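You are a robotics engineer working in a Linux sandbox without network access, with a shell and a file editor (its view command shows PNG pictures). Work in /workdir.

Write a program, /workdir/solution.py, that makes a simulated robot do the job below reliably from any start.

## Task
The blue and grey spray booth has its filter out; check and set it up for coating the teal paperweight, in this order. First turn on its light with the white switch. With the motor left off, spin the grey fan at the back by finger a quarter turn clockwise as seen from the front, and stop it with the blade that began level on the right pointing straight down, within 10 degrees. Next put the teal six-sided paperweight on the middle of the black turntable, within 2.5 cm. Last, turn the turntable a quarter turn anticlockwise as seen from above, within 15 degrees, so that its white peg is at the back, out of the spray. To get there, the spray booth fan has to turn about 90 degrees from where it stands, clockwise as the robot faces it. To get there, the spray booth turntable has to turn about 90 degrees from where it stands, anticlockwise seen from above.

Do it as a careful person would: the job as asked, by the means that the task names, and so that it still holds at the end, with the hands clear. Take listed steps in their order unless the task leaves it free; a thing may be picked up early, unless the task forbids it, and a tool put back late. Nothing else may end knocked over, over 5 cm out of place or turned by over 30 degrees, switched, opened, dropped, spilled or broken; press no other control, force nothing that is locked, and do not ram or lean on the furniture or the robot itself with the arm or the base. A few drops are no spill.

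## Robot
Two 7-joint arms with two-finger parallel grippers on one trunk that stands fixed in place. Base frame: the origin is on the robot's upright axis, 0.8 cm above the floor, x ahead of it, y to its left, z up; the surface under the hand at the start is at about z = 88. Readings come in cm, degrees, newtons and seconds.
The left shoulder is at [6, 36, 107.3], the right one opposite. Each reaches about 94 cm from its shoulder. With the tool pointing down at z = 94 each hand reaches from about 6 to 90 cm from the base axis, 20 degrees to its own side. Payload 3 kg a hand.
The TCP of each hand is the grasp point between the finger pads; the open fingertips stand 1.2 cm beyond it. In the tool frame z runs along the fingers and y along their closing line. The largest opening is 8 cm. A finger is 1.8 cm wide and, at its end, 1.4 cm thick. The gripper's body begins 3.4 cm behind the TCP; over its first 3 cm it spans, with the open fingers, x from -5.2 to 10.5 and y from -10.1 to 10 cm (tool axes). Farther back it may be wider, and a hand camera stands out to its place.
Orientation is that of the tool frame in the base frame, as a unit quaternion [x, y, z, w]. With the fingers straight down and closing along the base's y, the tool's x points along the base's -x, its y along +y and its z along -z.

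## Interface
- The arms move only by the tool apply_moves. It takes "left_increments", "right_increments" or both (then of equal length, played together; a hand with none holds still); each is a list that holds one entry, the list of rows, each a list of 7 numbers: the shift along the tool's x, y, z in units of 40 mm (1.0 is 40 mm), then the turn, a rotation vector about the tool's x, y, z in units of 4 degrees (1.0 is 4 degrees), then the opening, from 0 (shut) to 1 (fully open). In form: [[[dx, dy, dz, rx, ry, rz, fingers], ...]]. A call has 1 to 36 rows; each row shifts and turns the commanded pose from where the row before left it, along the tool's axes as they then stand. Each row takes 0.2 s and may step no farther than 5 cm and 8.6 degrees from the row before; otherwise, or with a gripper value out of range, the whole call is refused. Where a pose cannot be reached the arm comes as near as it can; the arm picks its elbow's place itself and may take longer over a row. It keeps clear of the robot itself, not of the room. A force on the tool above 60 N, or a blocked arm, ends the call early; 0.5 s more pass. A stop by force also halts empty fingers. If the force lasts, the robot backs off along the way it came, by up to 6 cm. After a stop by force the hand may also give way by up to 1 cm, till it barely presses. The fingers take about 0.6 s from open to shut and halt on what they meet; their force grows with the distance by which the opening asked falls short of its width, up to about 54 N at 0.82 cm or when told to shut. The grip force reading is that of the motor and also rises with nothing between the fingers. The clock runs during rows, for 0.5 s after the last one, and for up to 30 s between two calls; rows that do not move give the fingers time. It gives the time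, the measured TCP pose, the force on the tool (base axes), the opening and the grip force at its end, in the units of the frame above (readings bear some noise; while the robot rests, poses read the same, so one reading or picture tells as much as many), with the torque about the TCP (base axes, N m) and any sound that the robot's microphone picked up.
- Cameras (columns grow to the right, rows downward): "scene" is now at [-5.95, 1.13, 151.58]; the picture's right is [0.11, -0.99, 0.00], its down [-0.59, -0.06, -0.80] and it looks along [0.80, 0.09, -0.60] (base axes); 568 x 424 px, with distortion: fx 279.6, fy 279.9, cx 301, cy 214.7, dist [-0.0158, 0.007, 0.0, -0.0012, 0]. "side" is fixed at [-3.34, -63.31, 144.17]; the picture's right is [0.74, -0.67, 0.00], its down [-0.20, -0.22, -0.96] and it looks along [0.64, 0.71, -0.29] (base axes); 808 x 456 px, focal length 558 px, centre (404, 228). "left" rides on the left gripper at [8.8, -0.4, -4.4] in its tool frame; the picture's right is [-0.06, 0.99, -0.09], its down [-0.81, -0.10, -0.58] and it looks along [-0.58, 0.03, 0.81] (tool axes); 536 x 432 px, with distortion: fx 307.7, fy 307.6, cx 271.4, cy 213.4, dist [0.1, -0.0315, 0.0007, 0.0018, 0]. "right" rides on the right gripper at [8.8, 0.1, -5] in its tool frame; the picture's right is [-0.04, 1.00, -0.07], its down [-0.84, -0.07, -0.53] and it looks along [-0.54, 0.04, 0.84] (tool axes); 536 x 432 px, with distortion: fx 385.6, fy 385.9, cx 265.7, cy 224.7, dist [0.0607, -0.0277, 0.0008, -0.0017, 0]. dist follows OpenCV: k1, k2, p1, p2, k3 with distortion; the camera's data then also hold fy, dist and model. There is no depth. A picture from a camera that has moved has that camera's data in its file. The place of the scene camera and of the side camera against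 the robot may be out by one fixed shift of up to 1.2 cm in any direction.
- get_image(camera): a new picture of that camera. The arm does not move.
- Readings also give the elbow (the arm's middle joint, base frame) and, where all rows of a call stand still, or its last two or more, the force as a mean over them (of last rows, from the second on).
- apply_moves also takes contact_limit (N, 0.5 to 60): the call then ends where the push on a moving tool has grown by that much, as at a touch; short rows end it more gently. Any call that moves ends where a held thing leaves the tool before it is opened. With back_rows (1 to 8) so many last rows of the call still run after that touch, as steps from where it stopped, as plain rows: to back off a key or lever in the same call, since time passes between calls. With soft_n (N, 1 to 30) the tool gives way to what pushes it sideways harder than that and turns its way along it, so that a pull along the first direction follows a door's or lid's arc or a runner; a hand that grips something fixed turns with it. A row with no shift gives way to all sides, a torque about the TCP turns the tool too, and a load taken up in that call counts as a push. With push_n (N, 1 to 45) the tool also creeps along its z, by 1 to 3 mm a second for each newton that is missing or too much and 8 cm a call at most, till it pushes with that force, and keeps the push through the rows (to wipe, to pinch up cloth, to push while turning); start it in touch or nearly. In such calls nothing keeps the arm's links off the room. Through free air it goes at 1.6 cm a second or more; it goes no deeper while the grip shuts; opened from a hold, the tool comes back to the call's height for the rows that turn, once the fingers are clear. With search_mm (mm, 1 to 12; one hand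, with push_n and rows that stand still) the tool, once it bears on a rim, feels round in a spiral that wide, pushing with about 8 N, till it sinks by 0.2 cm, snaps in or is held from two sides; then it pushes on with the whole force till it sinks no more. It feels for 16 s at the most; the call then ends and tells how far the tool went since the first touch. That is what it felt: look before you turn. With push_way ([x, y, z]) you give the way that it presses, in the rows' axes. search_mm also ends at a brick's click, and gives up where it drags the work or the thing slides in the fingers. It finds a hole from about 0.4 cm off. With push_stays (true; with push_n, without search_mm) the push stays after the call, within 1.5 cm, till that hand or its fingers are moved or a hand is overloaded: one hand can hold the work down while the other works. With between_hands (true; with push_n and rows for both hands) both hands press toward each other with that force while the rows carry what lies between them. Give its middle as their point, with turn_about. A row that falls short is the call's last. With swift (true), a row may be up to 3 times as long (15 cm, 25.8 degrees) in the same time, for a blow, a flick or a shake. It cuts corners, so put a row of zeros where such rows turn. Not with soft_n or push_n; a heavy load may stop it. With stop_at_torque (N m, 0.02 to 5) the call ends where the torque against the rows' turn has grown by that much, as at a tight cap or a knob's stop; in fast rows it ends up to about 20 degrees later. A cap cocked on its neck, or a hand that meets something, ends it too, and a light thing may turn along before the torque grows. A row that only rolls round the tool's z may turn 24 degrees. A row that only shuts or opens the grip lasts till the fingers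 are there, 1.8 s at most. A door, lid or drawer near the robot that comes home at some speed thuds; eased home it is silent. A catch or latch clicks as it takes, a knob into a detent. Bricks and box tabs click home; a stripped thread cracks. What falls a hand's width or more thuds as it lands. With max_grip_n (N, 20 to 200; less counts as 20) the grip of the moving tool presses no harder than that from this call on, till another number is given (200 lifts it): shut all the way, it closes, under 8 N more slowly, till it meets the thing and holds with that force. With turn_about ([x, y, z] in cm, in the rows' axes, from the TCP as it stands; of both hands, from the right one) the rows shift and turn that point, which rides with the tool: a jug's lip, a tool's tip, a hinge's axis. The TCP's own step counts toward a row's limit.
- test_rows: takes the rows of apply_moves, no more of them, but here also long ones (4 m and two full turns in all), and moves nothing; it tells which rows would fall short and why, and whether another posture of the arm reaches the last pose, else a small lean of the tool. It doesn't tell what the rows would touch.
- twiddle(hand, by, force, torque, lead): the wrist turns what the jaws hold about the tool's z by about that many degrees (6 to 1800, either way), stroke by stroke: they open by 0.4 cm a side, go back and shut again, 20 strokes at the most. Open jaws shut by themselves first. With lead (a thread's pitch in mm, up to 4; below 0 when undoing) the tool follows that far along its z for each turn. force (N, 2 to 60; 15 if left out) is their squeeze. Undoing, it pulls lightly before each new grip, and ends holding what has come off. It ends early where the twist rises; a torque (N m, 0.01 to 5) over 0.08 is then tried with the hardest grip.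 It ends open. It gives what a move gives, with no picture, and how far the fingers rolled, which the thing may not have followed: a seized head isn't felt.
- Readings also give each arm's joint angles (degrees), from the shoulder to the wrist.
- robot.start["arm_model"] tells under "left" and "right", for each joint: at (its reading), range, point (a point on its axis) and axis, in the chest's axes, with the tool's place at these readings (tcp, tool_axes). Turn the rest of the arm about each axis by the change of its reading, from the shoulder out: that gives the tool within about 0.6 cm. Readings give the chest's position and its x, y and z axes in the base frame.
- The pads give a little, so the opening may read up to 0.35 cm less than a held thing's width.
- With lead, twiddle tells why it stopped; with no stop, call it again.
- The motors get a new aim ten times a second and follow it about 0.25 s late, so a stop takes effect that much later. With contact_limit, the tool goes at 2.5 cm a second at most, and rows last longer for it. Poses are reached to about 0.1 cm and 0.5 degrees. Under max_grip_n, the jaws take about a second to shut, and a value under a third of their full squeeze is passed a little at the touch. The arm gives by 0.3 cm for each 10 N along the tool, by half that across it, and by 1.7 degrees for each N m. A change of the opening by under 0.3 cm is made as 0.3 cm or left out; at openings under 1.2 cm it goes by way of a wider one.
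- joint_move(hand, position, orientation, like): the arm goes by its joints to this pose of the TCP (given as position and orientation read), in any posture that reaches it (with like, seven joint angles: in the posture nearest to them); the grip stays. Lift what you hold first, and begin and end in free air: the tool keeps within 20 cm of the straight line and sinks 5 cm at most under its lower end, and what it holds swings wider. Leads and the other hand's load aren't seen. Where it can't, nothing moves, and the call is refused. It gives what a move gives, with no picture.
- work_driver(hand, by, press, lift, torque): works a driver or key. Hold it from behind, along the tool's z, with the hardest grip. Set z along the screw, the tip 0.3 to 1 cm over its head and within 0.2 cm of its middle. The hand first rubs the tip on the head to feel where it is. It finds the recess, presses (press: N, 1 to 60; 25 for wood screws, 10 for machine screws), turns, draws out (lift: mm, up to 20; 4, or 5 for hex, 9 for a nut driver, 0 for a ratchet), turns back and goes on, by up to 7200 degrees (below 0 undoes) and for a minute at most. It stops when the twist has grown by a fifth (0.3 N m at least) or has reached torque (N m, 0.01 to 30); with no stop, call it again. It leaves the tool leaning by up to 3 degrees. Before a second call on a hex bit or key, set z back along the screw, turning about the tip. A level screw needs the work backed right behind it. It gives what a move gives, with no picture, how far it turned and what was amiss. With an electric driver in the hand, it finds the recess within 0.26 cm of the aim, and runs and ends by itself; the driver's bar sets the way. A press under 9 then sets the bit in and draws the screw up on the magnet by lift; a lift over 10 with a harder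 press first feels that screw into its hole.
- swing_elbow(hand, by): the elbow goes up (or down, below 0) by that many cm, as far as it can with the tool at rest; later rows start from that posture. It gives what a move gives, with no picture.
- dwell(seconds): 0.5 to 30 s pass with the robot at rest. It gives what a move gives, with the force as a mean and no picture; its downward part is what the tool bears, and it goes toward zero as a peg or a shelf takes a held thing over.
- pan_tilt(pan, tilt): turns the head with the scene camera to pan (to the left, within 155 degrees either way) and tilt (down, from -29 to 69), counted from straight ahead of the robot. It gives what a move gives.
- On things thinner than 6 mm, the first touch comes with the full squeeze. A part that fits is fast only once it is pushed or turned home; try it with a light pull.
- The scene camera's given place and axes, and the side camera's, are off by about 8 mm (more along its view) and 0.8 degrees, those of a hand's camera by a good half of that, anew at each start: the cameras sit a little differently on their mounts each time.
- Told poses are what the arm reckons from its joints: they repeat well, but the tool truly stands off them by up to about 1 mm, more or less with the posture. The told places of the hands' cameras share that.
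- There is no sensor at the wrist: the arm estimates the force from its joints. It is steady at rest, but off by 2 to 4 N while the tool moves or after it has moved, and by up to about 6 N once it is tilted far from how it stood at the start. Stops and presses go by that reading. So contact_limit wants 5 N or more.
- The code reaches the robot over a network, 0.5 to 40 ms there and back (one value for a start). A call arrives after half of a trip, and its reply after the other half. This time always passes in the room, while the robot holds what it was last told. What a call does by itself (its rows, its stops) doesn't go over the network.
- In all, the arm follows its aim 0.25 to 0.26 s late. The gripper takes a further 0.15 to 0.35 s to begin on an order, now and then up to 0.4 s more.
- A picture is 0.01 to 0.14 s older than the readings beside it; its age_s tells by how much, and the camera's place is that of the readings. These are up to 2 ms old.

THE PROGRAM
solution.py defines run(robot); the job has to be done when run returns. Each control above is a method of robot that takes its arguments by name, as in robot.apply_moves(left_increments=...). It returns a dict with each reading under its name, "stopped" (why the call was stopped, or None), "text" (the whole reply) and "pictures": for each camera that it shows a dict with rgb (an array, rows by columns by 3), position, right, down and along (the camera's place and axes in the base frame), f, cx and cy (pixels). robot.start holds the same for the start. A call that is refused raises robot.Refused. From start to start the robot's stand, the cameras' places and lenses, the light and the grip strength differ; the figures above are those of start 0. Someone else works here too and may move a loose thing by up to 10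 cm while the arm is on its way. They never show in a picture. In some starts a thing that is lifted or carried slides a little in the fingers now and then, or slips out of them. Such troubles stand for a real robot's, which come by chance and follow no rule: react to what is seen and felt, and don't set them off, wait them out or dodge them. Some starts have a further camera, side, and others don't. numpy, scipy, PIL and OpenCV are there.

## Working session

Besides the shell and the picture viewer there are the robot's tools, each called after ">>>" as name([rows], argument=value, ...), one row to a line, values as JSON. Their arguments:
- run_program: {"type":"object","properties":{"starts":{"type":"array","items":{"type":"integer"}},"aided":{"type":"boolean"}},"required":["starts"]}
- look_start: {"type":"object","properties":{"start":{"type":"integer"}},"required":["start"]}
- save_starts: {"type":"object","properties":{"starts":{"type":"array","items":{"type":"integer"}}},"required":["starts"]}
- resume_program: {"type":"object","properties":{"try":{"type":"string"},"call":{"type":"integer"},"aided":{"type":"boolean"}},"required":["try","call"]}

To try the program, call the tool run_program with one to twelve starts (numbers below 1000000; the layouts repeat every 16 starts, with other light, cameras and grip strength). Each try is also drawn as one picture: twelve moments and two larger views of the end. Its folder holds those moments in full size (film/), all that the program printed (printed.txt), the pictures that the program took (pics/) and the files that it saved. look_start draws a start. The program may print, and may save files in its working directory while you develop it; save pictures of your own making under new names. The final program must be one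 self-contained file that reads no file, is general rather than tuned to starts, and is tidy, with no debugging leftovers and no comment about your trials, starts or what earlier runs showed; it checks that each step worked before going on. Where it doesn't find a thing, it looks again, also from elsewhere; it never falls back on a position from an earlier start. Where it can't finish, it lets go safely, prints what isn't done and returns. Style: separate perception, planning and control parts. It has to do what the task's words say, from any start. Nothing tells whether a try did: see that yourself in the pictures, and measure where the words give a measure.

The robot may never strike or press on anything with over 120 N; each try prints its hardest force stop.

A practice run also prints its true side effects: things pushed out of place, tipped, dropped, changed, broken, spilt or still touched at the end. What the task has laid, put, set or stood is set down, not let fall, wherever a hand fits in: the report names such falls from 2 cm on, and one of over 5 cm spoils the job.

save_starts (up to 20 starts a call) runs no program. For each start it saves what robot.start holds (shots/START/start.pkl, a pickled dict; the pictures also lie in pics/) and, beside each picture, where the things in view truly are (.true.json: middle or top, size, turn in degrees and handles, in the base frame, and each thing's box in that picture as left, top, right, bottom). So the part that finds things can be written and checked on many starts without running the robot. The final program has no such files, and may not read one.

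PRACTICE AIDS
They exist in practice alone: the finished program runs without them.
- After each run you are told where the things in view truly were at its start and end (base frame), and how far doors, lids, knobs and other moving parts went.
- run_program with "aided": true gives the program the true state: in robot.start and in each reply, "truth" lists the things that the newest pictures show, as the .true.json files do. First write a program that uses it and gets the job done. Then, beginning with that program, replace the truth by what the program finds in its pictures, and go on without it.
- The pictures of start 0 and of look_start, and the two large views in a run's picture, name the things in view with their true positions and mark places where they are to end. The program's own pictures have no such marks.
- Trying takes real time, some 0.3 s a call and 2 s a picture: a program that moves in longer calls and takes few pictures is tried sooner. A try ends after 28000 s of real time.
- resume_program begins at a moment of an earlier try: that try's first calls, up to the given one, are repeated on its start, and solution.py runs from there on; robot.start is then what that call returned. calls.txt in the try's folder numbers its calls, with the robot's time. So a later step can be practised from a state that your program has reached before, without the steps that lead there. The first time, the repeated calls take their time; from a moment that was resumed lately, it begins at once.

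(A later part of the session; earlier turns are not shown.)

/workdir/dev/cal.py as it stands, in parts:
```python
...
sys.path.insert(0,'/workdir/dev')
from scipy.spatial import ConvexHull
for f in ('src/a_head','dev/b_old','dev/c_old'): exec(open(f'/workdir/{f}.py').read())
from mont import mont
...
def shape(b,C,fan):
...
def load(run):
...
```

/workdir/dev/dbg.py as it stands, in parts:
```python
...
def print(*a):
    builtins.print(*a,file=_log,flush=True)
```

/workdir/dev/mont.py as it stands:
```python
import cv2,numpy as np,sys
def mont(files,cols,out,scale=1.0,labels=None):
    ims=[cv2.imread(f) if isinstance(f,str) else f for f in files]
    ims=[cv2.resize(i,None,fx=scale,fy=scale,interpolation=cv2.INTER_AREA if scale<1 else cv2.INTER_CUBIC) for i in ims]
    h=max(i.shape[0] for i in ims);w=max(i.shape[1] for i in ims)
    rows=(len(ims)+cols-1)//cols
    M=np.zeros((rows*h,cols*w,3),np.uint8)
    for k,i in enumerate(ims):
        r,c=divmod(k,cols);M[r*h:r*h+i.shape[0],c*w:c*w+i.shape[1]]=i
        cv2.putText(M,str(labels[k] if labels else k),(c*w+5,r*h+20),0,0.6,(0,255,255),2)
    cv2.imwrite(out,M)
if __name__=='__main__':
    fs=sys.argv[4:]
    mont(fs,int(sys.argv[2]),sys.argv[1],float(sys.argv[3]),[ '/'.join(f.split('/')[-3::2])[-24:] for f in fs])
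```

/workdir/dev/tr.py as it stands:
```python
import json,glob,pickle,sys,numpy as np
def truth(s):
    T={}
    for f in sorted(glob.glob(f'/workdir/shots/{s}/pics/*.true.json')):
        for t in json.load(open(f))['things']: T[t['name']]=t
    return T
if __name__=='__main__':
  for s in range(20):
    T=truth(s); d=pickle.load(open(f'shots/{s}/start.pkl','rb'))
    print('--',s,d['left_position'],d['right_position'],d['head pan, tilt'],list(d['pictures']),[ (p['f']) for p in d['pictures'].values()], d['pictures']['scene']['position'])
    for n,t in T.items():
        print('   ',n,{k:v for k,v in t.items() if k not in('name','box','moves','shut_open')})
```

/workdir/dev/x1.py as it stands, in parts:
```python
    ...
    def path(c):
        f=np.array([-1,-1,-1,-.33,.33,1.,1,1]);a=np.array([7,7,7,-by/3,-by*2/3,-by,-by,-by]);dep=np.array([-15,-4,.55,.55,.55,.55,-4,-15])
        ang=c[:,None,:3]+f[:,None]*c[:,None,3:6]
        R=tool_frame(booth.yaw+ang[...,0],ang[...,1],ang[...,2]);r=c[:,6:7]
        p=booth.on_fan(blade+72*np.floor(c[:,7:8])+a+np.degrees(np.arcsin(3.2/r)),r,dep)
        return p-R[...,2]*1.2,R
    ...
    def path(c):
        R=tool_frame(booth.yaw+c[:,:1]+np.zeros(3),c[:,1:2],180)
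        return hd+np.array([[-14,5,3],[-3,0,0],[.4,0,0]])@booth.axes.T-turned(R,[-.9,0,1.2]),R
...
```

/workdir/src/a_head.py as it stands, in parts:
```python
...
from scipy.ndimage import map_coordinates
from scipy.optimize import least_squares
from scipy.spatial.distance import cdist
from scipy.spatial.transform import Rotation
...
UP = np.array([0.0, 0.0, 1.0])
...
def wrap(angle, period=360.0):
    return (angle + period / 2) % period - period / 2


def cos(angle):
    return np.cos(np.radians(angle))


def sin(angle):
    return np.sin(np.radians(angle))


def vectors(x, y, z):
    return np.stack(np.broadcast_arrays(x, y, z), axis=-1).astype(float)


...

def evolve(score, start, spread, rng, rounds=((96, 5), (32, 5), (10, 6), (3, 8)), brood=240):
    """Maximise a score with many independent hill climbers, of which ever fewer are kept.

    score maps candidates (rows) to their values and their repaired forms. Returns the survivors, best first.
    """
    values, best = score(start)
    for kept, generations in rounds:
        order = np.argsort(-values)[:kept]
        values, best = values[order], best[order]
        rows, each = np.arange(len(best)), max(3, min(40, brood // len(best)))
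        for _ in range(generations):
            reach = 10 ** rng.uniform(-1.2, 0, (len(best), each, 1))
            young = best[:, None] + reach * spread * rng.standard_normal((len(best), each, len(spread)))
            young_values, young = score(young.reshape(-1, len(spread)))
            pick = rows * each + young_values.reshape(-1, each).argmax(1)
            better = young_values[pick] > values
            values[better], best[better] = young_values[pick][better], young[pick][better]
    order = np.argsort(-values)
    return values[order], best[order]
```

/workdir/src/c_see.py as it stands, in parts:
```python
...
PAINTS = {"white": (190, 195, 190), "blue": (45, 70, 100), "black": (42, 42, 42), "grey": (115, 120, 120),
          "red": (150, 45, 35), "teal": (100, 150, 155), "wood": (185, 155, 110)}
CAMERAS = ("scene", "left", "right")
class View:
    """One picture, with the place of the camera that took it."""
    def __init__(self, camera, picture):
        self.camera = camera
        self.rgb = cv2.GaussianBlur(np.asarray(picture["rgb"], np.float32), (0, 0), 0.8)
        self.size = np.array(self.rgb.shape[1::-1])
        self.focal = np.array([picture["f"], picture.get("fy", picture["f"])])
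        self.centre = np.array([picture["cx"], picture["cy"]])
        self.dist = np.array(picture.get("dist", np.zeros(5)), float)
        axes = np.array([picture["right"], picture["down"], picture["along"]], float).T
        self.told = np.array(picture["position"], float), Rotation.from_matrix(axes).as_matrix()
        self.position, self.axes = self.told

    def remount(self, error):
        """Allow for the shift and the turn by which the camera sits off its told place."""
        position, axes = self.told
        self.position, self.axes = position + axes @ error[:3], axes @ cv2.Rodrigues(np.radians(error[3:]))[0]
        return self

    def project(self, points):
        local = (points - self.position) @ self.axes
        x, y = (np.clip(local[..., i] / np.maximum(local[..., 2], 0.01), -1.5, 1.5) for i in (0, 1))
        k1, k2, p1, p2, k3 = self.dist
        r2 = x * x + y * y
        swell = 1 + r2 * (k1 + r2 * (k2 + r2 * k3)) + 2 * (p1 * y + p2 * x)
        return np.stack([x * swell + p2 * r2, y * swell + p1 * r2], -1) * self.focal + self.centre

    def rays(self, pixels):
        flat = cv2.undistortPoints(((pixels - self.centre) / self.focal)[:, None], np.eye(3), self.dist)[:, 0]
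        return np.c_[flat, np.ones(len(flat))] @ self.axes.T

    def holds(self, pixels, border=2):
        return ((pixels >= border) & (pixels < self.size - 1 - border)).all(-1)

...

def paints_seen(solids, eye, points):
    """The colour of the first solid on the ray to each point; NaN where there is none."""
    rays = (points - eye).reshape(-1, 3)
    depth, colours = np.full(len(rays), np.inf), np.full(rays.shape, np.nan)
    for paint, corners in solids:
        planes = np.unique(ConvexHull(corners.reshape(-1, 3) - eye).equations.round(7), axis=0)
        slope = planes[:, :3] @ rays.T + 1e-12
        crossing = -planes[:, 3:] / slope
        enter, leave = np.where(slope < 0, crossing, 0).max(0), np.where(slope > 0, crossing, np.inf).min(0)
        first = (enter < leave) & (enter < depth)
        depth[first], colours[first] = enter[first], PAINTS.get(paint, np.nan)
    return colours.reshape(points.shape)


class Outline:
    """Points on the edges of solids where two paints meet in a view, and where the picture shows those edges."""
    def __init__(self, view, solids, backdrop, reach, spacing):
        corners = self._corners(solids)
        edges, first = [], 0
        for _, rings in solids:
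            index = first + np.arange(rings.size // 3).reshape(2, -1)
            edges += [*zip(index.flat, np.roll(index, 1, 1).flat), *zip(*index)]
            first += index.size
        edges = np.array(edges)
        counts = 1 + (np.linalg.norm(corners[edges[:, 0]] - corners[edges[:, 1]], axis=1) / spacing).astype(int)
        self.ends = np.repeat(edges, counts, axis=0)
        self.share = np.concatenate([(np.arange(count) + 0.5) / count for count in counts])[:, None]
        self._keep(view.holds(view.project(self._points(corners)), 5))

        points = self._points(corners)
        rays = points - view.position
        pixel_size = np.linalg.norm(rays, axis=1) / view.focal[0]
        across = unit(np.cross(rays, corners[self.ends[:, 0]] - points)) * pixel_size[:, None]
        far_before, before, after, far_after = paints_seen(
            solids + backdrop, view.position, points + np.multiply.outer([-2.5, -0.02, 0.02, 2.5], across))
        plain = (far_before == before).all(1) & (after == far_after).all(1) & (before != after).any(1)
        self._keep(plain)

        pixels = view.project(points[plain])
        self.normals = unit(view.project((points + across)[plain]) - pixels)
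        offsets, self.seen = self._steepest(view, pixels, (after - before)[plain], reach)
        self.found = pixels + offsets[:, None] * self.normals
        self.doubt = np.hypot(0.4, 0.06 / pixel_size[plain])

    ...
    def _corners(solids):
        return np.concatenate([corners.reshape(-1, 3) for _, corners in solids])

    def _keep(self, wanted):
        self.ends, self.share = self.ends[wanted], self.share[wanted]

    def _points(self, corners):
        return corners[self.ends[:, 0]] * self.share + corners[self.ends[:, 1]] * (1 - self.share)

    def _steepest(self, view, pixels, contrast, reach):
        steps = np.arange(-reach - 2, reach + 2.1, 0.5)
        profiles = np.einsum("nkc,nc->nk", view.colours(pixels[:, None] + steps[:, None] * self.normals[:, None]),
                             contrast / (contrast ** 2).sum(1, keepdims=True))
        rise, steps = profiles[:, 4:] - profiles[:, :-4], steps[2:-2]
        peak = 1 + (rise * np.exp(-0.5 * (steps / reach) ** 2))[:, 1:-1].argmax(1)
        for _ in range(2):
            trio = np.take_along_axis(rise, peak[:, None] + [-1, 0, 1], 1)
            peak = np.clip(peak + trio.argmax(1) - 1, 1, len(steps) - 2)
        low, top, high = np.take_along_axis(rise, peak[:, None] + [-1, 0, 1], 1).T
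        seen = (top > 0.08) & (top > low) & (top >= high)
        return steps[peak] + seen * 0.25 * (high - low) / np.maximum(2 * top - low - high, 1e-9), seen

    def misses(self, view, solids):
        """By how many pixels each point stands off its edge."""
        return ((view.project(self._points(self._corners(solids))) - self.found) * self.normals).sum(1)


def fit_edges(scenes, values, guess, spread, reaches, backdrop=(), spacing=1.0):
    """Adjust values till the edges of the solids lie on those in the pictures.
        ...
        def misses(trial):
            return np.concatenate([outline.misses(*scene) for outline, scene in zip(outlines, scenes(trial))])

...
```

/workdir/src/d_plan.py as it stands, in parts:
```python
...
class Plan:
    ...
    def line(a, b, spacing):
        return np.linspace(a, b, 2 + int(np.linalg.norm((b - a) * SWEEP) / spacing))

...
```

```bash
cd /workdir && python - <<'E'
import re
a=open('src/a_head.py').read()
a=a.replace("from scipy.optimize import least_squares\n","from scipy.spatial import ConvexHull\n")
a=a.replace('''def evolve(''','''def box(x0, x1, y0, y1, z0, z1):
    """A box as two rings of corners, the form that every solid here has."""
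    return vectors([x0, x1, x1, x0], [y0, y0, y1, y1], [[z0], [z1]])


def drum(radius, z0, z1, sides):
    angles = np.arange(sides) * 360 / sides
    return vectors(radius * cos(angles), radius * sin(angles), [[z0], [z1]])


def evolve(''')
open('src/a_head.py','w').write(a)
E
cat > src/b_booth.py <<'E'
# ======================================================================================================
# Shapes of the things
# ======================================================================================================
# Booth frame: origin on the middle of the turntable's top, x toward the fan, y to the left, z up. These are
# proportions only: the booth's place, heading and its size along each axis are measured from the pictures.

BENCH, FLOOR, CEILING, ROOF = -2.5, -1.5, 35.5, 38.0
LIP, SIDE_FRONT, FASCIA, RAIL_FRONT, BACK, DUCT_END, REAR = -15.5, -10.3, -6.8, 13.57, 17.5, 26.25, 30.0
DUCT_SIDE, RAIL_IN, RAIL_OUT, SIDE = 10.75, 12.24, 15.62, 22.83
DUCT_LOW, DUCT_HIGH, RAIL_TOP, FASCIA_LOW = 5.8, 28.4, 30.5, 33.7
SWITCH_FRONT, WHITE_SWITCH, RED_SWITCH, SWITCH_LOW, SWITCH_HIGH = -7.62, -17.55, -12.7, 34.54, 37.06
FAN_HEIGHT, FAN_FRONT, FAN_RADIUS, HUB_RADIUS = 17.1, 21.45, 9.55, 2.5
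BLADE_HALF_WIDTH, BLADE_TWIST, BLADE_SPACING = 2.01, 26.0, 72.0
TABLE_RADIUS, TABLE_THICKNESS, PEG_ORBIT, PEG_RADIUS, PEG_HEIGHT = 9.72, 1.04, 8.3, 0.6, 3.0

STRUCTURE = {
    "floor": ("white", LIP, BACK, -SIDE, SIDE, BENCH, FLOOR),
    "left wall": ("white", SIDE_FRONT, REAR, SIDE, SIDE + 0.7, BENCH, FASCIA_LOW),
    "right wall": ("white", SIDE_FRONT, REAR, -SIDE - 0.7, -SIDE, BENCH, FASCIA_LOW),
    "left eaves": (None, SIDE_FRONT, REAR, SIDE - 1, SIDE + 0.7, FASCIA_LOW, ROOF),
    "right eaves": (None, SIDE_FRONT, REAR, -SIDE - 0.7, 1 - SIDE, FASCIA_LOW, ROOF),
    "fascia": ("blue", FASCIA, FASCIA + 0.6, -SIDE, SIDE, FASCIA_LOW, ROOF),
    "roof": (None, FASCIA + 0.6, 11.5, -SIDE, SIDE, CEILING, ROOF),
    "under duct": ("blue", BACK, REAR, -SIDE, SIDE, FLOOR, DUCT_LOW),
    "over duct": ("blue", BACK, REAR, -SIDE, SIDE, DUCT_HIGH, ROOF),
    "left of duct": ("blue", BACK, REAR, DUCT_SIDE, SIDE, DUCT_LOW, DUCT_HIGH),
    "right of duct": ("blue", BACK, REAR, -SIDE, -DUCT_SIDE, DUCT_LOW, DUCT_HIGH),
    "end of duct": ("black", DUCT_END, REAR, -DUCT_SIDE, DUCT_SIDE, DUCT_LOW, DUCT_HIGH),
    "left rail": ("blue", RAIL_FRONT, RAIL_FRONT + 0.4, RAIL_IN, RAIL_OUT, FLOOR, RAIL_TOP),
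    "right rail": ("blue", RAIL_FRONT, RAIL_FRONT + 0.4, -RAIL_OUT, -RAIL_IN, FLOOR, RAIL_TOP),
    "left slot": (None, RAIL_FRONT + 0.4, BACK, RAIL_IN, RAIL_OUT, FLOOR, RAIL_TOP),
    "right slot": (None, RAIL_FRONT + 0.4, BACK, -RAIL_OUT, -RAIL_IN, FLOOR, RAIL_TOP),
}
KEEP_OUT = {
    "bench": (-32, 40, -200, 200, -90, BENCH),
    "turntable": (-TABLE_RADIUS, TABLE_RADIUS, -TABLE_RADIUS, TABLE_RADIUS, -9, 0),
    "fan": (FAN_FRONT, REAR, -DUCT_SIDE, DUCT_SIDE, DUCT_LOW, DUCT_HIGH),
    "switches": (SWITCH_FRONT, FASCIA, WHITE_SWITCH - 1, RED_SWITCH + 1, SWITCH_LOW, SWITCH_HIGH),
    "wall and shelves": (5, 60, -200, 200, 48, 200),
    "things on the left": (-28, 40, 25, 200, -9, 19),
    "things on the right": (-20, 40, -200, -48, -9, 25),
    "side bench": (-200, 40, -200, -60, -90, BENCH),
    "things on the side bench": (-200, 40, -200, -80, -90, 200),
    **{name: part[1:] for name, part in STRUCTURE.items()},
}


class Booth:
    """The booth, from its place (x, y, z), its heading and its scale (x, y, z).

    Angles on the fan count anticlockwise from level right, seen from the front. Angles on the turntable count
    anticlockwise from the back, seen from above.
    """

    def __init__(self, values):
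        self.origin, self.yaw, self.scale = values[:3], values[3], values[4:7]
        self.fan_scale = np.sqrt(self.scale[1] * self.scale[2])
        c, s = cos(self.yaw), sin(self.yaw)
        self.axes = np.array([[c, -s, 0], [s, c, 0], [0, 0, 1]])
        self.inward = self.axes[:, 0]

    def place(self, points):
        """Base-frame places of points given in the booth's proportions."""
        return self.origin + (np.asarray(points) * self.scale) @ self.axes.T

    def offsets(self, points):
        """Base-frame points in cm along the booth's axes."""
        return (points - self.origin) @ self.axes

    def spoke(self, angle):
        return vectors(0, -cos(angle), sin(angle)) @ self.axes.T

    def on_blade(self, angle, points):
        """Places of points given in cm behind the fan's front, out along a blade and anticlockwise across it."""
        depth, out, across = np.split(points, 3, axis=-1)
        hub = self.place([FAN_FRONT, 0, FAN_HEIGHT])
        return hub + depth * self.inward + out * self.spoke(angle) + across * self.spoke(angle + 90)

    def on_table(self, angle, radius, height=0.0):
        return self.place(vectors(radius * cos(angle), radius * sin(angle), height))

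    def solids(self):
        parts = [(paint, box(*bounds)) for paint, *bounds in STRUCTURE.values()]
        parts.append(("black", drum(TABLE_RADIUS, -TABLE_THICKNESS, 0, 24)))
        for paint, y in (("white", WHITE_SWITCH), ("red", RED_SWITCH)):
            parts.append((paint, box(SWITCH_FRONT, FASCIA, y - 0.72, y + 0.72, SWITCH_LOW, SWITCH_HIGH)))
        return [(paint, self.place(corners)) for paint, corners in parts]

    def fan(self, angle):
        twist = Rotation.from_euler("y", -BLADE_TWIST, degrees=True).as_matrix()
        blade = box(-0.15, 0.15, 2, FAN_RADIUS, -BLADE_HALF_WIDTH, BLADE_HALF_WIDTH) @ twist.T + [1, 0, 0]
        parts = [("grey", turn, blade) for turn in np.arange(0, 360, BLADE_SPACING)]
        parts.append(("black", 0, drum(HUB_RADIUS, -0.05, 3.5, 24)[..., ::-1]))
        return [(paint, self.on_blade(angle + turn, corners * self.fan_scale)) for paint, turn, corners in parts]

    def peg(self, angle):
        return [("white", self.on_table(angle, PEG_ORBIT) + drum(PEG_RADIUS, 0, PEG_HEIGHT, 10) * self.scale)]

    def bench(self):
        return [("wood", self.place(box(-45, REAR, -60, 60, BENCH - 3, BENCH)))]


class Paperweight:
    """A six-sided block, from its foot (x, y, z), its turn, its lean (2), its width across the flats and its height."""

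    USUAL_SIZE, TAPER = np.array([5.1, 4.6]), 0.88

    def __init__(self, values):
        self.values = values
        self.foot, self.width, self.height = values[:3], values[6], values[7]
        self.axes = Rotation.from_euler("zyx", values[3:6], degrees=True).as_matrix()

    def solids(self):
        radii = self.width / np.sqrt(3) * np.array([[1], [self.TAPER]])
        return [("teal", self.foot + drum(radii, 0, self.height, 6) @ self.axes.T)]


E
python - <<'E'
c=open('/workdir/dev/c_old.py').read()
c=c.replace('''        self.size = np.array(self.rgb.shape[1::-1])
''','')
i=c.index("    def rays(self");j=c.index("def paints_seen")
c=c[:i]+'''    def hide(self, corners):
        """Blank what lies behind a solid."""
        outline = cv2.convexHull(self.project(corners).reshape(-1, 2).astype(np.int32))
        self.rgb[cv2.fillConvexPoly(np.zeros(self.rgb.shape[:2], np.uint8), outline, 1) > 0] = np.nan

    def colours(self, pixels):
        """NaN outside the picture and where it is blanked."""
        where = [pixels[..., 1], pixels[..., 0]]
        return np.stack([map_coordinates(self.rgb[..., i], where, order=1, cval=np.nan) for i in range(3)], -1)

    def tones(self, points):
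        return tones(self.colours(self.project(points)))


def tones(colours):
    """Lightness, and green and blue against red, as logarithms: exposure and colour cast only shift them."""
    red, green, blue = np.moveaxis(np.log(np.add(colours, 10.0)), -1, 0)
    return np.stack([green, green - red, blue - red], -1)


def known_mean(samples):
    """Mean along the last axis of the samples that are known; NaN where under a quarter of them are."""
    known = np.isfinite(samples).mean(-1)
    return np.nan_to_num(samples).mean(-1) / np.where(known < 0.25, np.nan, known)


def peaks(strengths, places, least, apart):
    """Indices of the three strongest places that lie apart from each other."""
    found, strengths = [], np.nan_to_num(strengths, nan=-np.inf)
    while len(found) < 3 and strengths.max() > least:
        found.append(strengths.argmax())
        strengths[np.linalg.norm(places - places[found[-1]], axis=1) < apart] = -np.inf
    return found


'''+c[j:]
c=c.replace("        self._keep(view.holds(view.project(self._points(corners)), 5))\n","""        around = view.project(self._points(corners))[:, None] + [[-4, -4], [-4, 4], [4, -4], [4, 4]]
        self._keep(np.isfinite(view.colours(around)).all((1, 2)))
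""")
c=c.replace("rise, steps = profiles[:, 4:] - profiles[:, :-4], steps[2:-2]","rise, steps = np.nan_to_num(profiles[:, 4:] - profiles[:, :-4]), steps[2:-2]")
c+='''def best_fit(scenes, guesses, spread, reaches, least, **options):
    """The fit from one of several guesses that the pictures bear out best; None if they bear out none."""
    best, most = None, 0
    for guess in guesses:
        values, counts = fit_edges(scenes, guess, guess, spread, reaches, **options)
        hits, expected = counts.sum(0)
        if hits >= least and 2 * hits - expected > most:
            best, most = values, 2 * hits - expected
    return best


def booth_patches():
    """Points on the booth's broad faces, in its proportions, and the tones that they should have."""
    around, across = np.arange(0, 360, 20), np.linspace(-20.5, 20.5, 12)
    patches = [("black", vectors(r * cos(around), r * sin(around), 0)) for r in (4, 8)]
    patches += [("white", vectors(12.8 * cos(around), 12.8 * sin(around), FLOOR))]
    patches += [("white", vectors(x, across, FLOOR)) for x in (LIP + 2, RAIL_FRONT - 1)]
    patches += [("white", vectors(x, y, np.linspace(2, 12, 4))) for x in (-3, 9) for y in (-SIDE, SIDE)]
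    patches += [("blue", vectors(x, across, z)) for x, z in ((BACK, 1), (BACK, 5), (FASCIA, 35), (FASCIA, 37))]
    return (np.concatenate([points for _, points in patches]),
            np.concatenate([tones([PAINTS[paint]] * len(points)) for paint, points in patches]))


def spot_booth(view, rng):
    """Places and headings at which a booth of the usual size would give the colours of a view, best first."""
    points, wanted = booth_patches()
    low, high = np.array([[35, -50, 65, -25], [95, 50, 115, 25]])

    def likeness(poses):
        c, s = cos(poses[:, 3:]), sin(poses[:, 3:])
        x, y, z = points.T
        errors = view.tones(poses[:, None, :3] + vectors(c * x - s * y, s * x + c * y, z)) - wanted
        errors -= 0.8 * known_mean(errors.transpose(0, 2, 1))[:, None]
        return np.nan_to_num(1 / (1 + ((errors / [0.6, 0.2, 0.3]) ** 2).sum(2))).mean(1)

    def score(poses):
        poses = np.clip(poses, low, high)
        return np.concatenate([likeness(poses[i:i + 500]) for i in range(0, len(poses), 500)]), poses

    rounds = ((80, 8), (24, 8), (8, 10), (3, 12))
    return evolve(score, rng.uniform(low, high, (12000, 4)), np.array([5, 4, 4, 10]), rng, rounds, 400)[1]


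class Sight:
    """What the pictures tell: the booth, how each camera sits on its mount, and the parts that move."""

    # Doubt in the booth's values, in the fan's first angle, and in the shift and turn of each camera.
    SPREAD = np.r_[20, 20, 20, 20, 0.07, 0.07, 0.07, 5, 0.9, 0.9, 1.3, [0.6] * 3, [0.4, 0.4, 0.8, 0.4, 0.4, 0.4] * 2]

    def __init__(self):
        self.views, self.values = [], None

    @property
    def booth(self):
        return Booth(self.values)

    @staticmethod
    def _mounted(view, values):
        return view.remount(values[8:].reshape(3, 6)[CAMERAS.index(view.camera)])

    def mounted(self, view):
        return view if self.values is None else self._mounted(view, self.values)

    def _scenes(self, values):
        booth = Booth(values)
        solids = booth.solids() + booth.fan(values[7])
        return [(self._mounted(view, values), solids) for view in self.views]

    def _fit(self, values, reaches):
        usual = np.r_[values[:4], np.ones(3), np.zeros(19)]
        return fit_edges(self._scenes, values, usual, self.SPREAD, reaches)

    def find_booth(self, views, rng):
        """Find the booth in the first view, and its size and distance with the help of the others."""
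        self.views = views[:1]
        guesses = [np.r_[pose, np.ones(3), np.zeros(19)] for pose in spot_booth(views[0], rng)]
        rough = best_fit(self._scenes, guesses, self.SPREAD, (8, 6, 4, 3, 3), 150)
        if rough is None:
            return False
        self.views, eye = views, views[0].told[0]
        guesses = [np.r_[eye + size * (rough[:3] - eye), rough[3], size * rough[4:7], np.zeros(19)]
                   for size in np.arange(0.85, 1.16, 0.03)]
        self.values = best_fit(self._scenes, guesses, self.SPREAD, (16, 10, 6, 3), 75, spacing=2.0)
        return self.values is not None

    def add(self, view):
        """Sharpen the booth's measures with a view taken before the fan has moved. Tells whether it fitted in."""
        self.views.append(view)
        values, counts = self._fit(self.values, (16, 10, 6, 4, 3))
        hits, expected = counts[-1]
        if hits < max(50, expected / 2):
            self.views.pop()
            return False
        self.values = values
        return True

    def lightness(self, view):
        """Of the booth's inside."""
        walls = vectors(np.linspace(2, 14, 5), [[-SIDE], [SIDE]], [[[3]], [[8]], [[13]]]).reshape(-1, 3)
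        back = vectors(BACK, np.linspace(-20, 20, 30), 2)
        return known_mean(self.mounted(view).tones(self.booth.place(np.r_[walls, back]))[:, 0])

    def fan_angle(self, view):
        """The angle of one of the blades, or None."""
        booth, angles = self.booth, np.arange(0, BLADE_SPACING, 2)
        face = vectors([[1.5], [1], [0.5]], np.linspace(4, 8.5, 6), [[-1.1], [0], [1.1]]).reshape(-1, 3)
        blades = angles[:, None, None] + np.arange(0, 360, BLADE_SPACING)[:, None]
        light = known_mean(view.tones(booth.on_blade(blades, face * booth.fan_scale))[..., 0].reshape(len(angles), -1))
        wave = np.nansum((light - known_mean(light)) * np.exp(2j * np.pi * angles / BLADE_SPACING))
        guess = np.angle(wave, deg=True) * BLADE_SPACING / 360
        found = best_fit(lambda values: [(view, booth.fan(values[0])[:-1])], guess + np.array([[-6], [0], [6]]), [20],
                         (14, 8, 4), 20, backdrop=booth.solids() + booth.fan(0)[-1:])
        return None if found is None else found[0]

    def peg_angle(self, view, weight):
        """The angle of the turntable's peg, or None."""
        booth, angles = self.booth, np.arange(-180, 180, 2.0)
        light = view.tones(booth.on_table(angles[:, None] + [0, -14, 14], PEG_ORBIT, 0.4))[..., 0]
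        likely = peaks(light[:, 0] - light[:, 1:].mean(1), booth.on_table(angles, PEG_ORBIT), 0.15, 0.8)
        found = best_fit(lambda values: [(view, booth.peg(values[0]))], angles[likely, None], [10], (8, 4, 3), 8,
                         backdrop=booth.solids() + weight.solids(), spacing=0.25)
        return None if found is None else wrap(found[0])

    def paperweight(self, view, known=None):
        """The paperweight, wherever it stands in or before the booth, or None."""
        booth = self.booth
        size = Paperweight.USUAL_SIZE * booth.scale[1:] if known is None else known.values[6:]
        backdrop = booth.solids() + booth.bench()
        x, y = np.mgrid[-40:RAIL_FRONT - 2:0.6, -30:30:0.6].reshape(2, -1)
        ground = np.select([np.hypot(x, y) < TABLE_RADIUS, (x > LIP) & (np.abs(y) < SIDE)], [0, FLOOR], BENCH)
        middles = booth.place(vectors(x, y, ground)) + UP * size[1] / 2
        ring = drum(size[0], 0, 0, 12)[0] @ view.axes.T
        inside, outside = (view.tones(middles[:, None] + k * ring)[..., 1] for k in (0.3, 0.9))
        tealness = known_mean(inside) - known_mean(outside)
        tealness[(paints_seen(backdrop, view.position, middles) == PAINTS["blue"]).all(1)] = 0
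        likely = peaks(tealness, middles, max(0.1, 0.7 * np.nan_to_num(tealness).max()), 4)
        guesses = [np.r_[middles[i] - UP * size[1] / 2, turn, 0, 0, size] for i in likely for turn in (-20, 0, 20)]
        if not guesses:
            return None
        span = size[0] * view.focal[0] / np.linalg.norm(middles[likely[0]] - view.position)
        found = best_fit(lambda values: [(view, Paperweight(values).solids())], guesses,
                         [3, 3, 0.1, 40, 1, 1, 0.3, 0.3], np.geomspace(3 + span / 6, 3, 6).round(), 16,
                         backdrop=backdrop, spacing=0.3)
        return None if found is None else Paperweight(found)


'''
open('/workdir/src/c_see.py','w').write(c)
E
cat > dev/lib.py <<'E'
import sys,glob,pickle,time
sys.path.insert(0,'/workdir/dev')
for f in ('a_head','b_booth','c_see'): exec(compile(open(f'/workdir/src/{f}.py').read(),f'/workdir/src/{f}.py','exec'))
from mont import mont
from tr import truth
np.set_printoptions(precision=2,suppress=True,linewidth=200)
def true_values(T):
    tt=T['top of the spray booth turntable'];sh=tt['size'][0]/11.7
    return np.array([*tt['top'],tt['yaw']+90,sh,sh,(T['spray booth light switch']['centre'][2]-tt['top'][2])/35.8])
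def draw(v,S,back=[],z=2,spacing=1.):
    im=cv2.resize(np.nan_to_num(v.rgb[...,::-1],nan=255).astype(np.uint8),None,fx=z,fy=z,interpolation=cv2.INTER_CUBIC);o=Outline(v,S,back,4,spacing)
    P=v.project(o._points(o._corners(S)));m=o.misses(v,S)
    for p,n,e,s in zip(P,o.normals,m,o.seen):
        q=lambda x:tuple(np.round(((x+.5)*z-.5)*16).astype(int).tolist())
        if s: cv2.line(im,q(p),q(p-n*e*5),(0,255,255),1,cv2.LINE_AA,4)
        cv2.circle(im,q(p),20,(0,255,0) if s else (0,0,255),-1,cv2.LINE_AA,4)
    return im
E
cat > dev/t5.py <<'E'
from lib import *
for s in range(int(sys.argv[1]),int(sys.argv[2])):
    d=pickle.load(open(f'/workdir/shots/{s}/start.pkl','rb'));T=truth(s);tv=true_values(T)
    V=[View(c,d['pictures'][c]) for c in CAMERAS];S=Sight();t=time.time()
    if not S.find_booth(V,np.random.default_rng(0)): print(s,'NONE');continue
    S.values,c=S._fit(S.values,(3,));w=S.paperweight(V[0]);pw=T['dull resin paperweight']
    print(s,(S.values[:7]-tv)*[1,1,1,1,100,100,100],*['%d/%d'%tuple(k) for k in c],'pw',None if w is None else np.r_[w.foot[:2]-pw['centre'][:2],wrap(w.values[3]-pw['yaw']+90,60),w.width-pw['size'][0],w.height-pw['size'][2]].round(1),'peg',w and np.round(S.peg_angle(V[0],w) or 999),'%.0fs'%(time.time()-t),flush=True)
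E
export OMP_NUM_THREADS=1; (python dev/t5.py 0 20 > dev/a.txt 2>&1 &  python dev/t5.py 20 40 > dev/b.txt 2>&1; wait); cat dev/a.txt dev/b.txt
```

```text
0 [ 0.25  0.03 -0.68  0.59  0.17  0.52  1.14] 361/384 254/274 172/199 pw [ 0.1 -0.  -0.3  0.1 -0.4] peg -89.0 5s
1 [-0.34 -0.34  1.   -0.3  -0.58 -0.61 -0.42] 268/287 89/94 46/60 pw [-0.3 -0.  -8.5  0.1 -0.4] peg -89.0 4s
2 [ 0.09 -0.22  0.07 -0.28 -0.77 -0.36 -0.58] 410/430 261/288 257/290 pw [ 0.3 -0.2  5.2  0.2 -0.6] peg -89.0 4s
3 [-0.09 -0.1  -0.15 -0.53  0.28  0.49  0.74] 331/352 211/223 115/132 pw [-0.4 -0.  13.3 -0.1  0. ] peg -89.0 4s
4 [-0.15  0.03  0.13  0.27 -0.38 -0.19  0.25] 457/479 309/348 184/216 pw [-0.1 -0.1  4.9 -0.  -0.2] peg -88.0 4s
5 [-1.63  0.08  1.28  0.18 -2.51 -2.08 -1.98] 431/446 317/336 371/385 pw [-1.2  0.2  6.7 -0.2 -0.2] peg -88.0 4s
6 [-0.74 -0.01 -0.02 -0.42 -0.85 -0.16  1.34] 194/208 40/46 11/14 pw [-0.6 -0.1  2.   0.2 -0.2] peg -89.0 4s
7 [-0.01 -0.27  0.52  0.5  -0.77 -0.36 -0.26] 345/362 184/204 176/184 pw [ 0.  -0.3  6.   0.1 -0.1] peg -89.0 4s
8 [ 0.19 -0.1  -0.4   0.4  -0.04  0.52  1.14] 445/460 305/341 273/351 pw [ 0.1 -0.2  2.1  0.2 -0.5] peg -89.0 4s
9 [-0.33  0.07  0.53 -0.06 -0.79 -0.43 -0.14] 385/401 301/330 282/314 pw [-0.1  0.1 -0.2  0.2 -0.5] peg -88.0 4s
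10 [ 0.09 -0.05 -0.59  0.01  1.21  1.18  1.44] 223/236 64/69 74/91 pw [-0.1 -0.1  9.   0.2  0.1] peg -88.0 4s
11 [ 0.08  0.26 -0.68 -0.06  1.45  1.88  2.03] 346/362 199/214 188/208 pw [-0.4  0.  -6.4  0.1 -0.1] peg -89.0 4s
12 [-1.38 -0.34  2.28  0.06 -3.02 -2.63 -2.28] 442/475 331/386 285/313 pw [-0.7 -0.3  9.8 -0.  -0.5] peg -89.0 4s
13 [ 0.21  0.06  0.11 -0.35  0.21  0.45  0.62] 348/361 212/232 159/168 pw [ 0.2  0.  -6.7  0.2 -0.4] peg -88.0 4s
14 [ 0.43 -0.15 -0.14 -0.66  0.83  1.05  1.17] 365/390 286/307 287/313 pw [ 0.   0.1  6.2 -0.   0. ] peg -87.0 4s
15 [-0.25  0.12  0.04  0.79 -0.81 -0.39  0.51] 310/322 92/102 94/109 pw [-0.3 -0.2 11.  -0.  -0.1] peg -89.0 4s
16 [ 0.09  0.15  0.13  0.36 -0.43 -0.19  0.01] 367/386 188/209 224/250 pw [ 0.2  0.1 -0.4  0.  -0.4] peg -89.0 4s
17 [-0.03 -0.17  0.81  0.06 -0.19 -0.13  0.02] 289/303 111/123 14/21 pw [-0.1 -0.   0.5  0.2 -0.5] peg -89.0 4s
18 [ 0.5  -0.27 -0.01 -0.24  0.92  1.29  1.17] 416/436 269/284 203/230 pw [ 0.3 -0.2 -3.9  0.3 -0.5] peg -90.0 4s
19 [ 0.22  0.1   0.17 -0.12 -0.05  0.13  0.14] 334/358 184/191 146/164 pw [ 0.1  0.   7.3 -0.2 -0.1] peg -89.0 4s
20 [-0.94 -0.11  0.96  0.14 -1.51 -1.19 -0.63] 408/424 294/321 303/343 pw [-0.6 -0.2  4.  -0.1 -0.2] peg -90.0 4s
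21 [-0.31 -0.54  0.43 -0.03 -1.08 -0.75 -0.53] 431/452 228/243 262/283 pw [-0.1 -0.4  5.1 -0.1 -0.2] peg -88.0 4s
22 [-0.53  0.4  -0.55 -0.3  -0.61  0.24  0.83] 210/216 78/84 109/122 pw [-0.4  0.4 -3.6  0.1 -0.4] peg -89.0 4s
23 [ 0.03  0.07  0.44  0.65 -0.34  0.05  0.17] 341/358 207/230 139/149 pw [-0.1 -0.1  3.7  0.1 -0.1] peg -89.0 4s
24 [-1.33 -0.24  1.48 -0.19 -4.05 -3.74 -3.18] 424/445 317/341 350/380 pw [-0.4 -0.1 -3.7  0.1 -0.7] peg -87.0 4s
25 [ 0.07  0.24 -0.32  0.31 -0.69 -0.19  0.44] 371/397 350/403 161/203 pw [ 0.2  0.2 -7.8  0.1 -0.4] peg -87.0 4s
26 [-0.1  -0.37 -0.02  0.43  0.45  0.73  0.03] 211/229 0/0 106/119 pw [-0.4 -0.4 18.4  0.   0.2] peg -89.0 4s
27 [ 0.44  0.27 -0.72 -0.13  0.96  1.41  1.96] 326/343 198/218 158/180 pw [  0.2   0.2 -10.9   0.    0. ] peg -88.0 4s
28 [-0.89 -0.31  0.92  0.19 -2.59 -2.13 -1.74] 447/472 322/376 244/261 pw [-0.3 -0.3  5.3  0.  -0.5] peg -87.0 4s
29 [-0.3  -0.21  0.21 -0.64 -0.34 -0.06  0.32] 346/359 242/260 100/111 pw [ -0.2  -0.  -10.5   0.2  -0.4] peg -88.0 4s
30 [-1.48 -0.07  1.32 -0.63 -1.86 -1.45 -1.19] 359/374 277/302 304/329 pw [-1.1  0.   3.5 -0.1 -0.1] peg -89.0 4s
31 [-0.52 -0.49  1.78  0.31 -2.67 -2.15 -1.3 ] 305/317 81/88 16/22 pw [-0.1 -0.6 -0.1 -0.1 -0.3] peg -89.0 4s
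32 [ 0.62  0.41 -1.06  0.44  1.57  1.96  2.47] 375/396 255/271 214/225 pw [ 0.1  0.3 -5.3  0.1 -0.1] peg -88.0 4s
33 [ 0.49  0.25 -2.06  0.38  1.88  2.9   4.09] 291/303 177/190 19/29 pw [-0.3  0.3  0.1  0.5 -0.2] peg -90.0 4s
34 [-0.98 -0.49  0.24 -0.32 -2.21 -1.47 -1.24] 392/415 264/296 258/302 pw [-0.5 -0.4  0.5  0.1 -0.7] peg -89.0 4s
35 [ 0.31  0.27 -0.28 -0.06  0.99  1.3   1.69] 355/368 184/192 166/189 pw [-0.   0.1  7.3 -0.1 -0. ] peg -89.0 4s
36 [-0.48 -0.4   0.34  0.22 -0.73 -0.43 -0.02] 403/422 324/353 246/291 pw [-0.4 -0.3  5.1 -0.1 -0.1] peg -88.0 4s
37 [-1.46 -0.14  1.29 -0.03 -2.96 -2.38 -2.17] 430/447 334/376 360/388 pw [-0.8 -0.1  4.8 -0.2 -0.2] peg -88.0 4s
38 [ 0.41 -0.56 -0.71 -0.19 -0.32  0.4   0.02] 205/212 80/94 137/155 pw [ 0.4 -0.5 -4.1  0.1 -0.4] peg -90.0 4s
39 [ 0.07  0.05  0.17  0.55 -0.18  0.03 -0.12] 335/351 192/215 91/103 pw [-0.  -0.   5.2  0.1 -0.1] peg -90.0 4s
```

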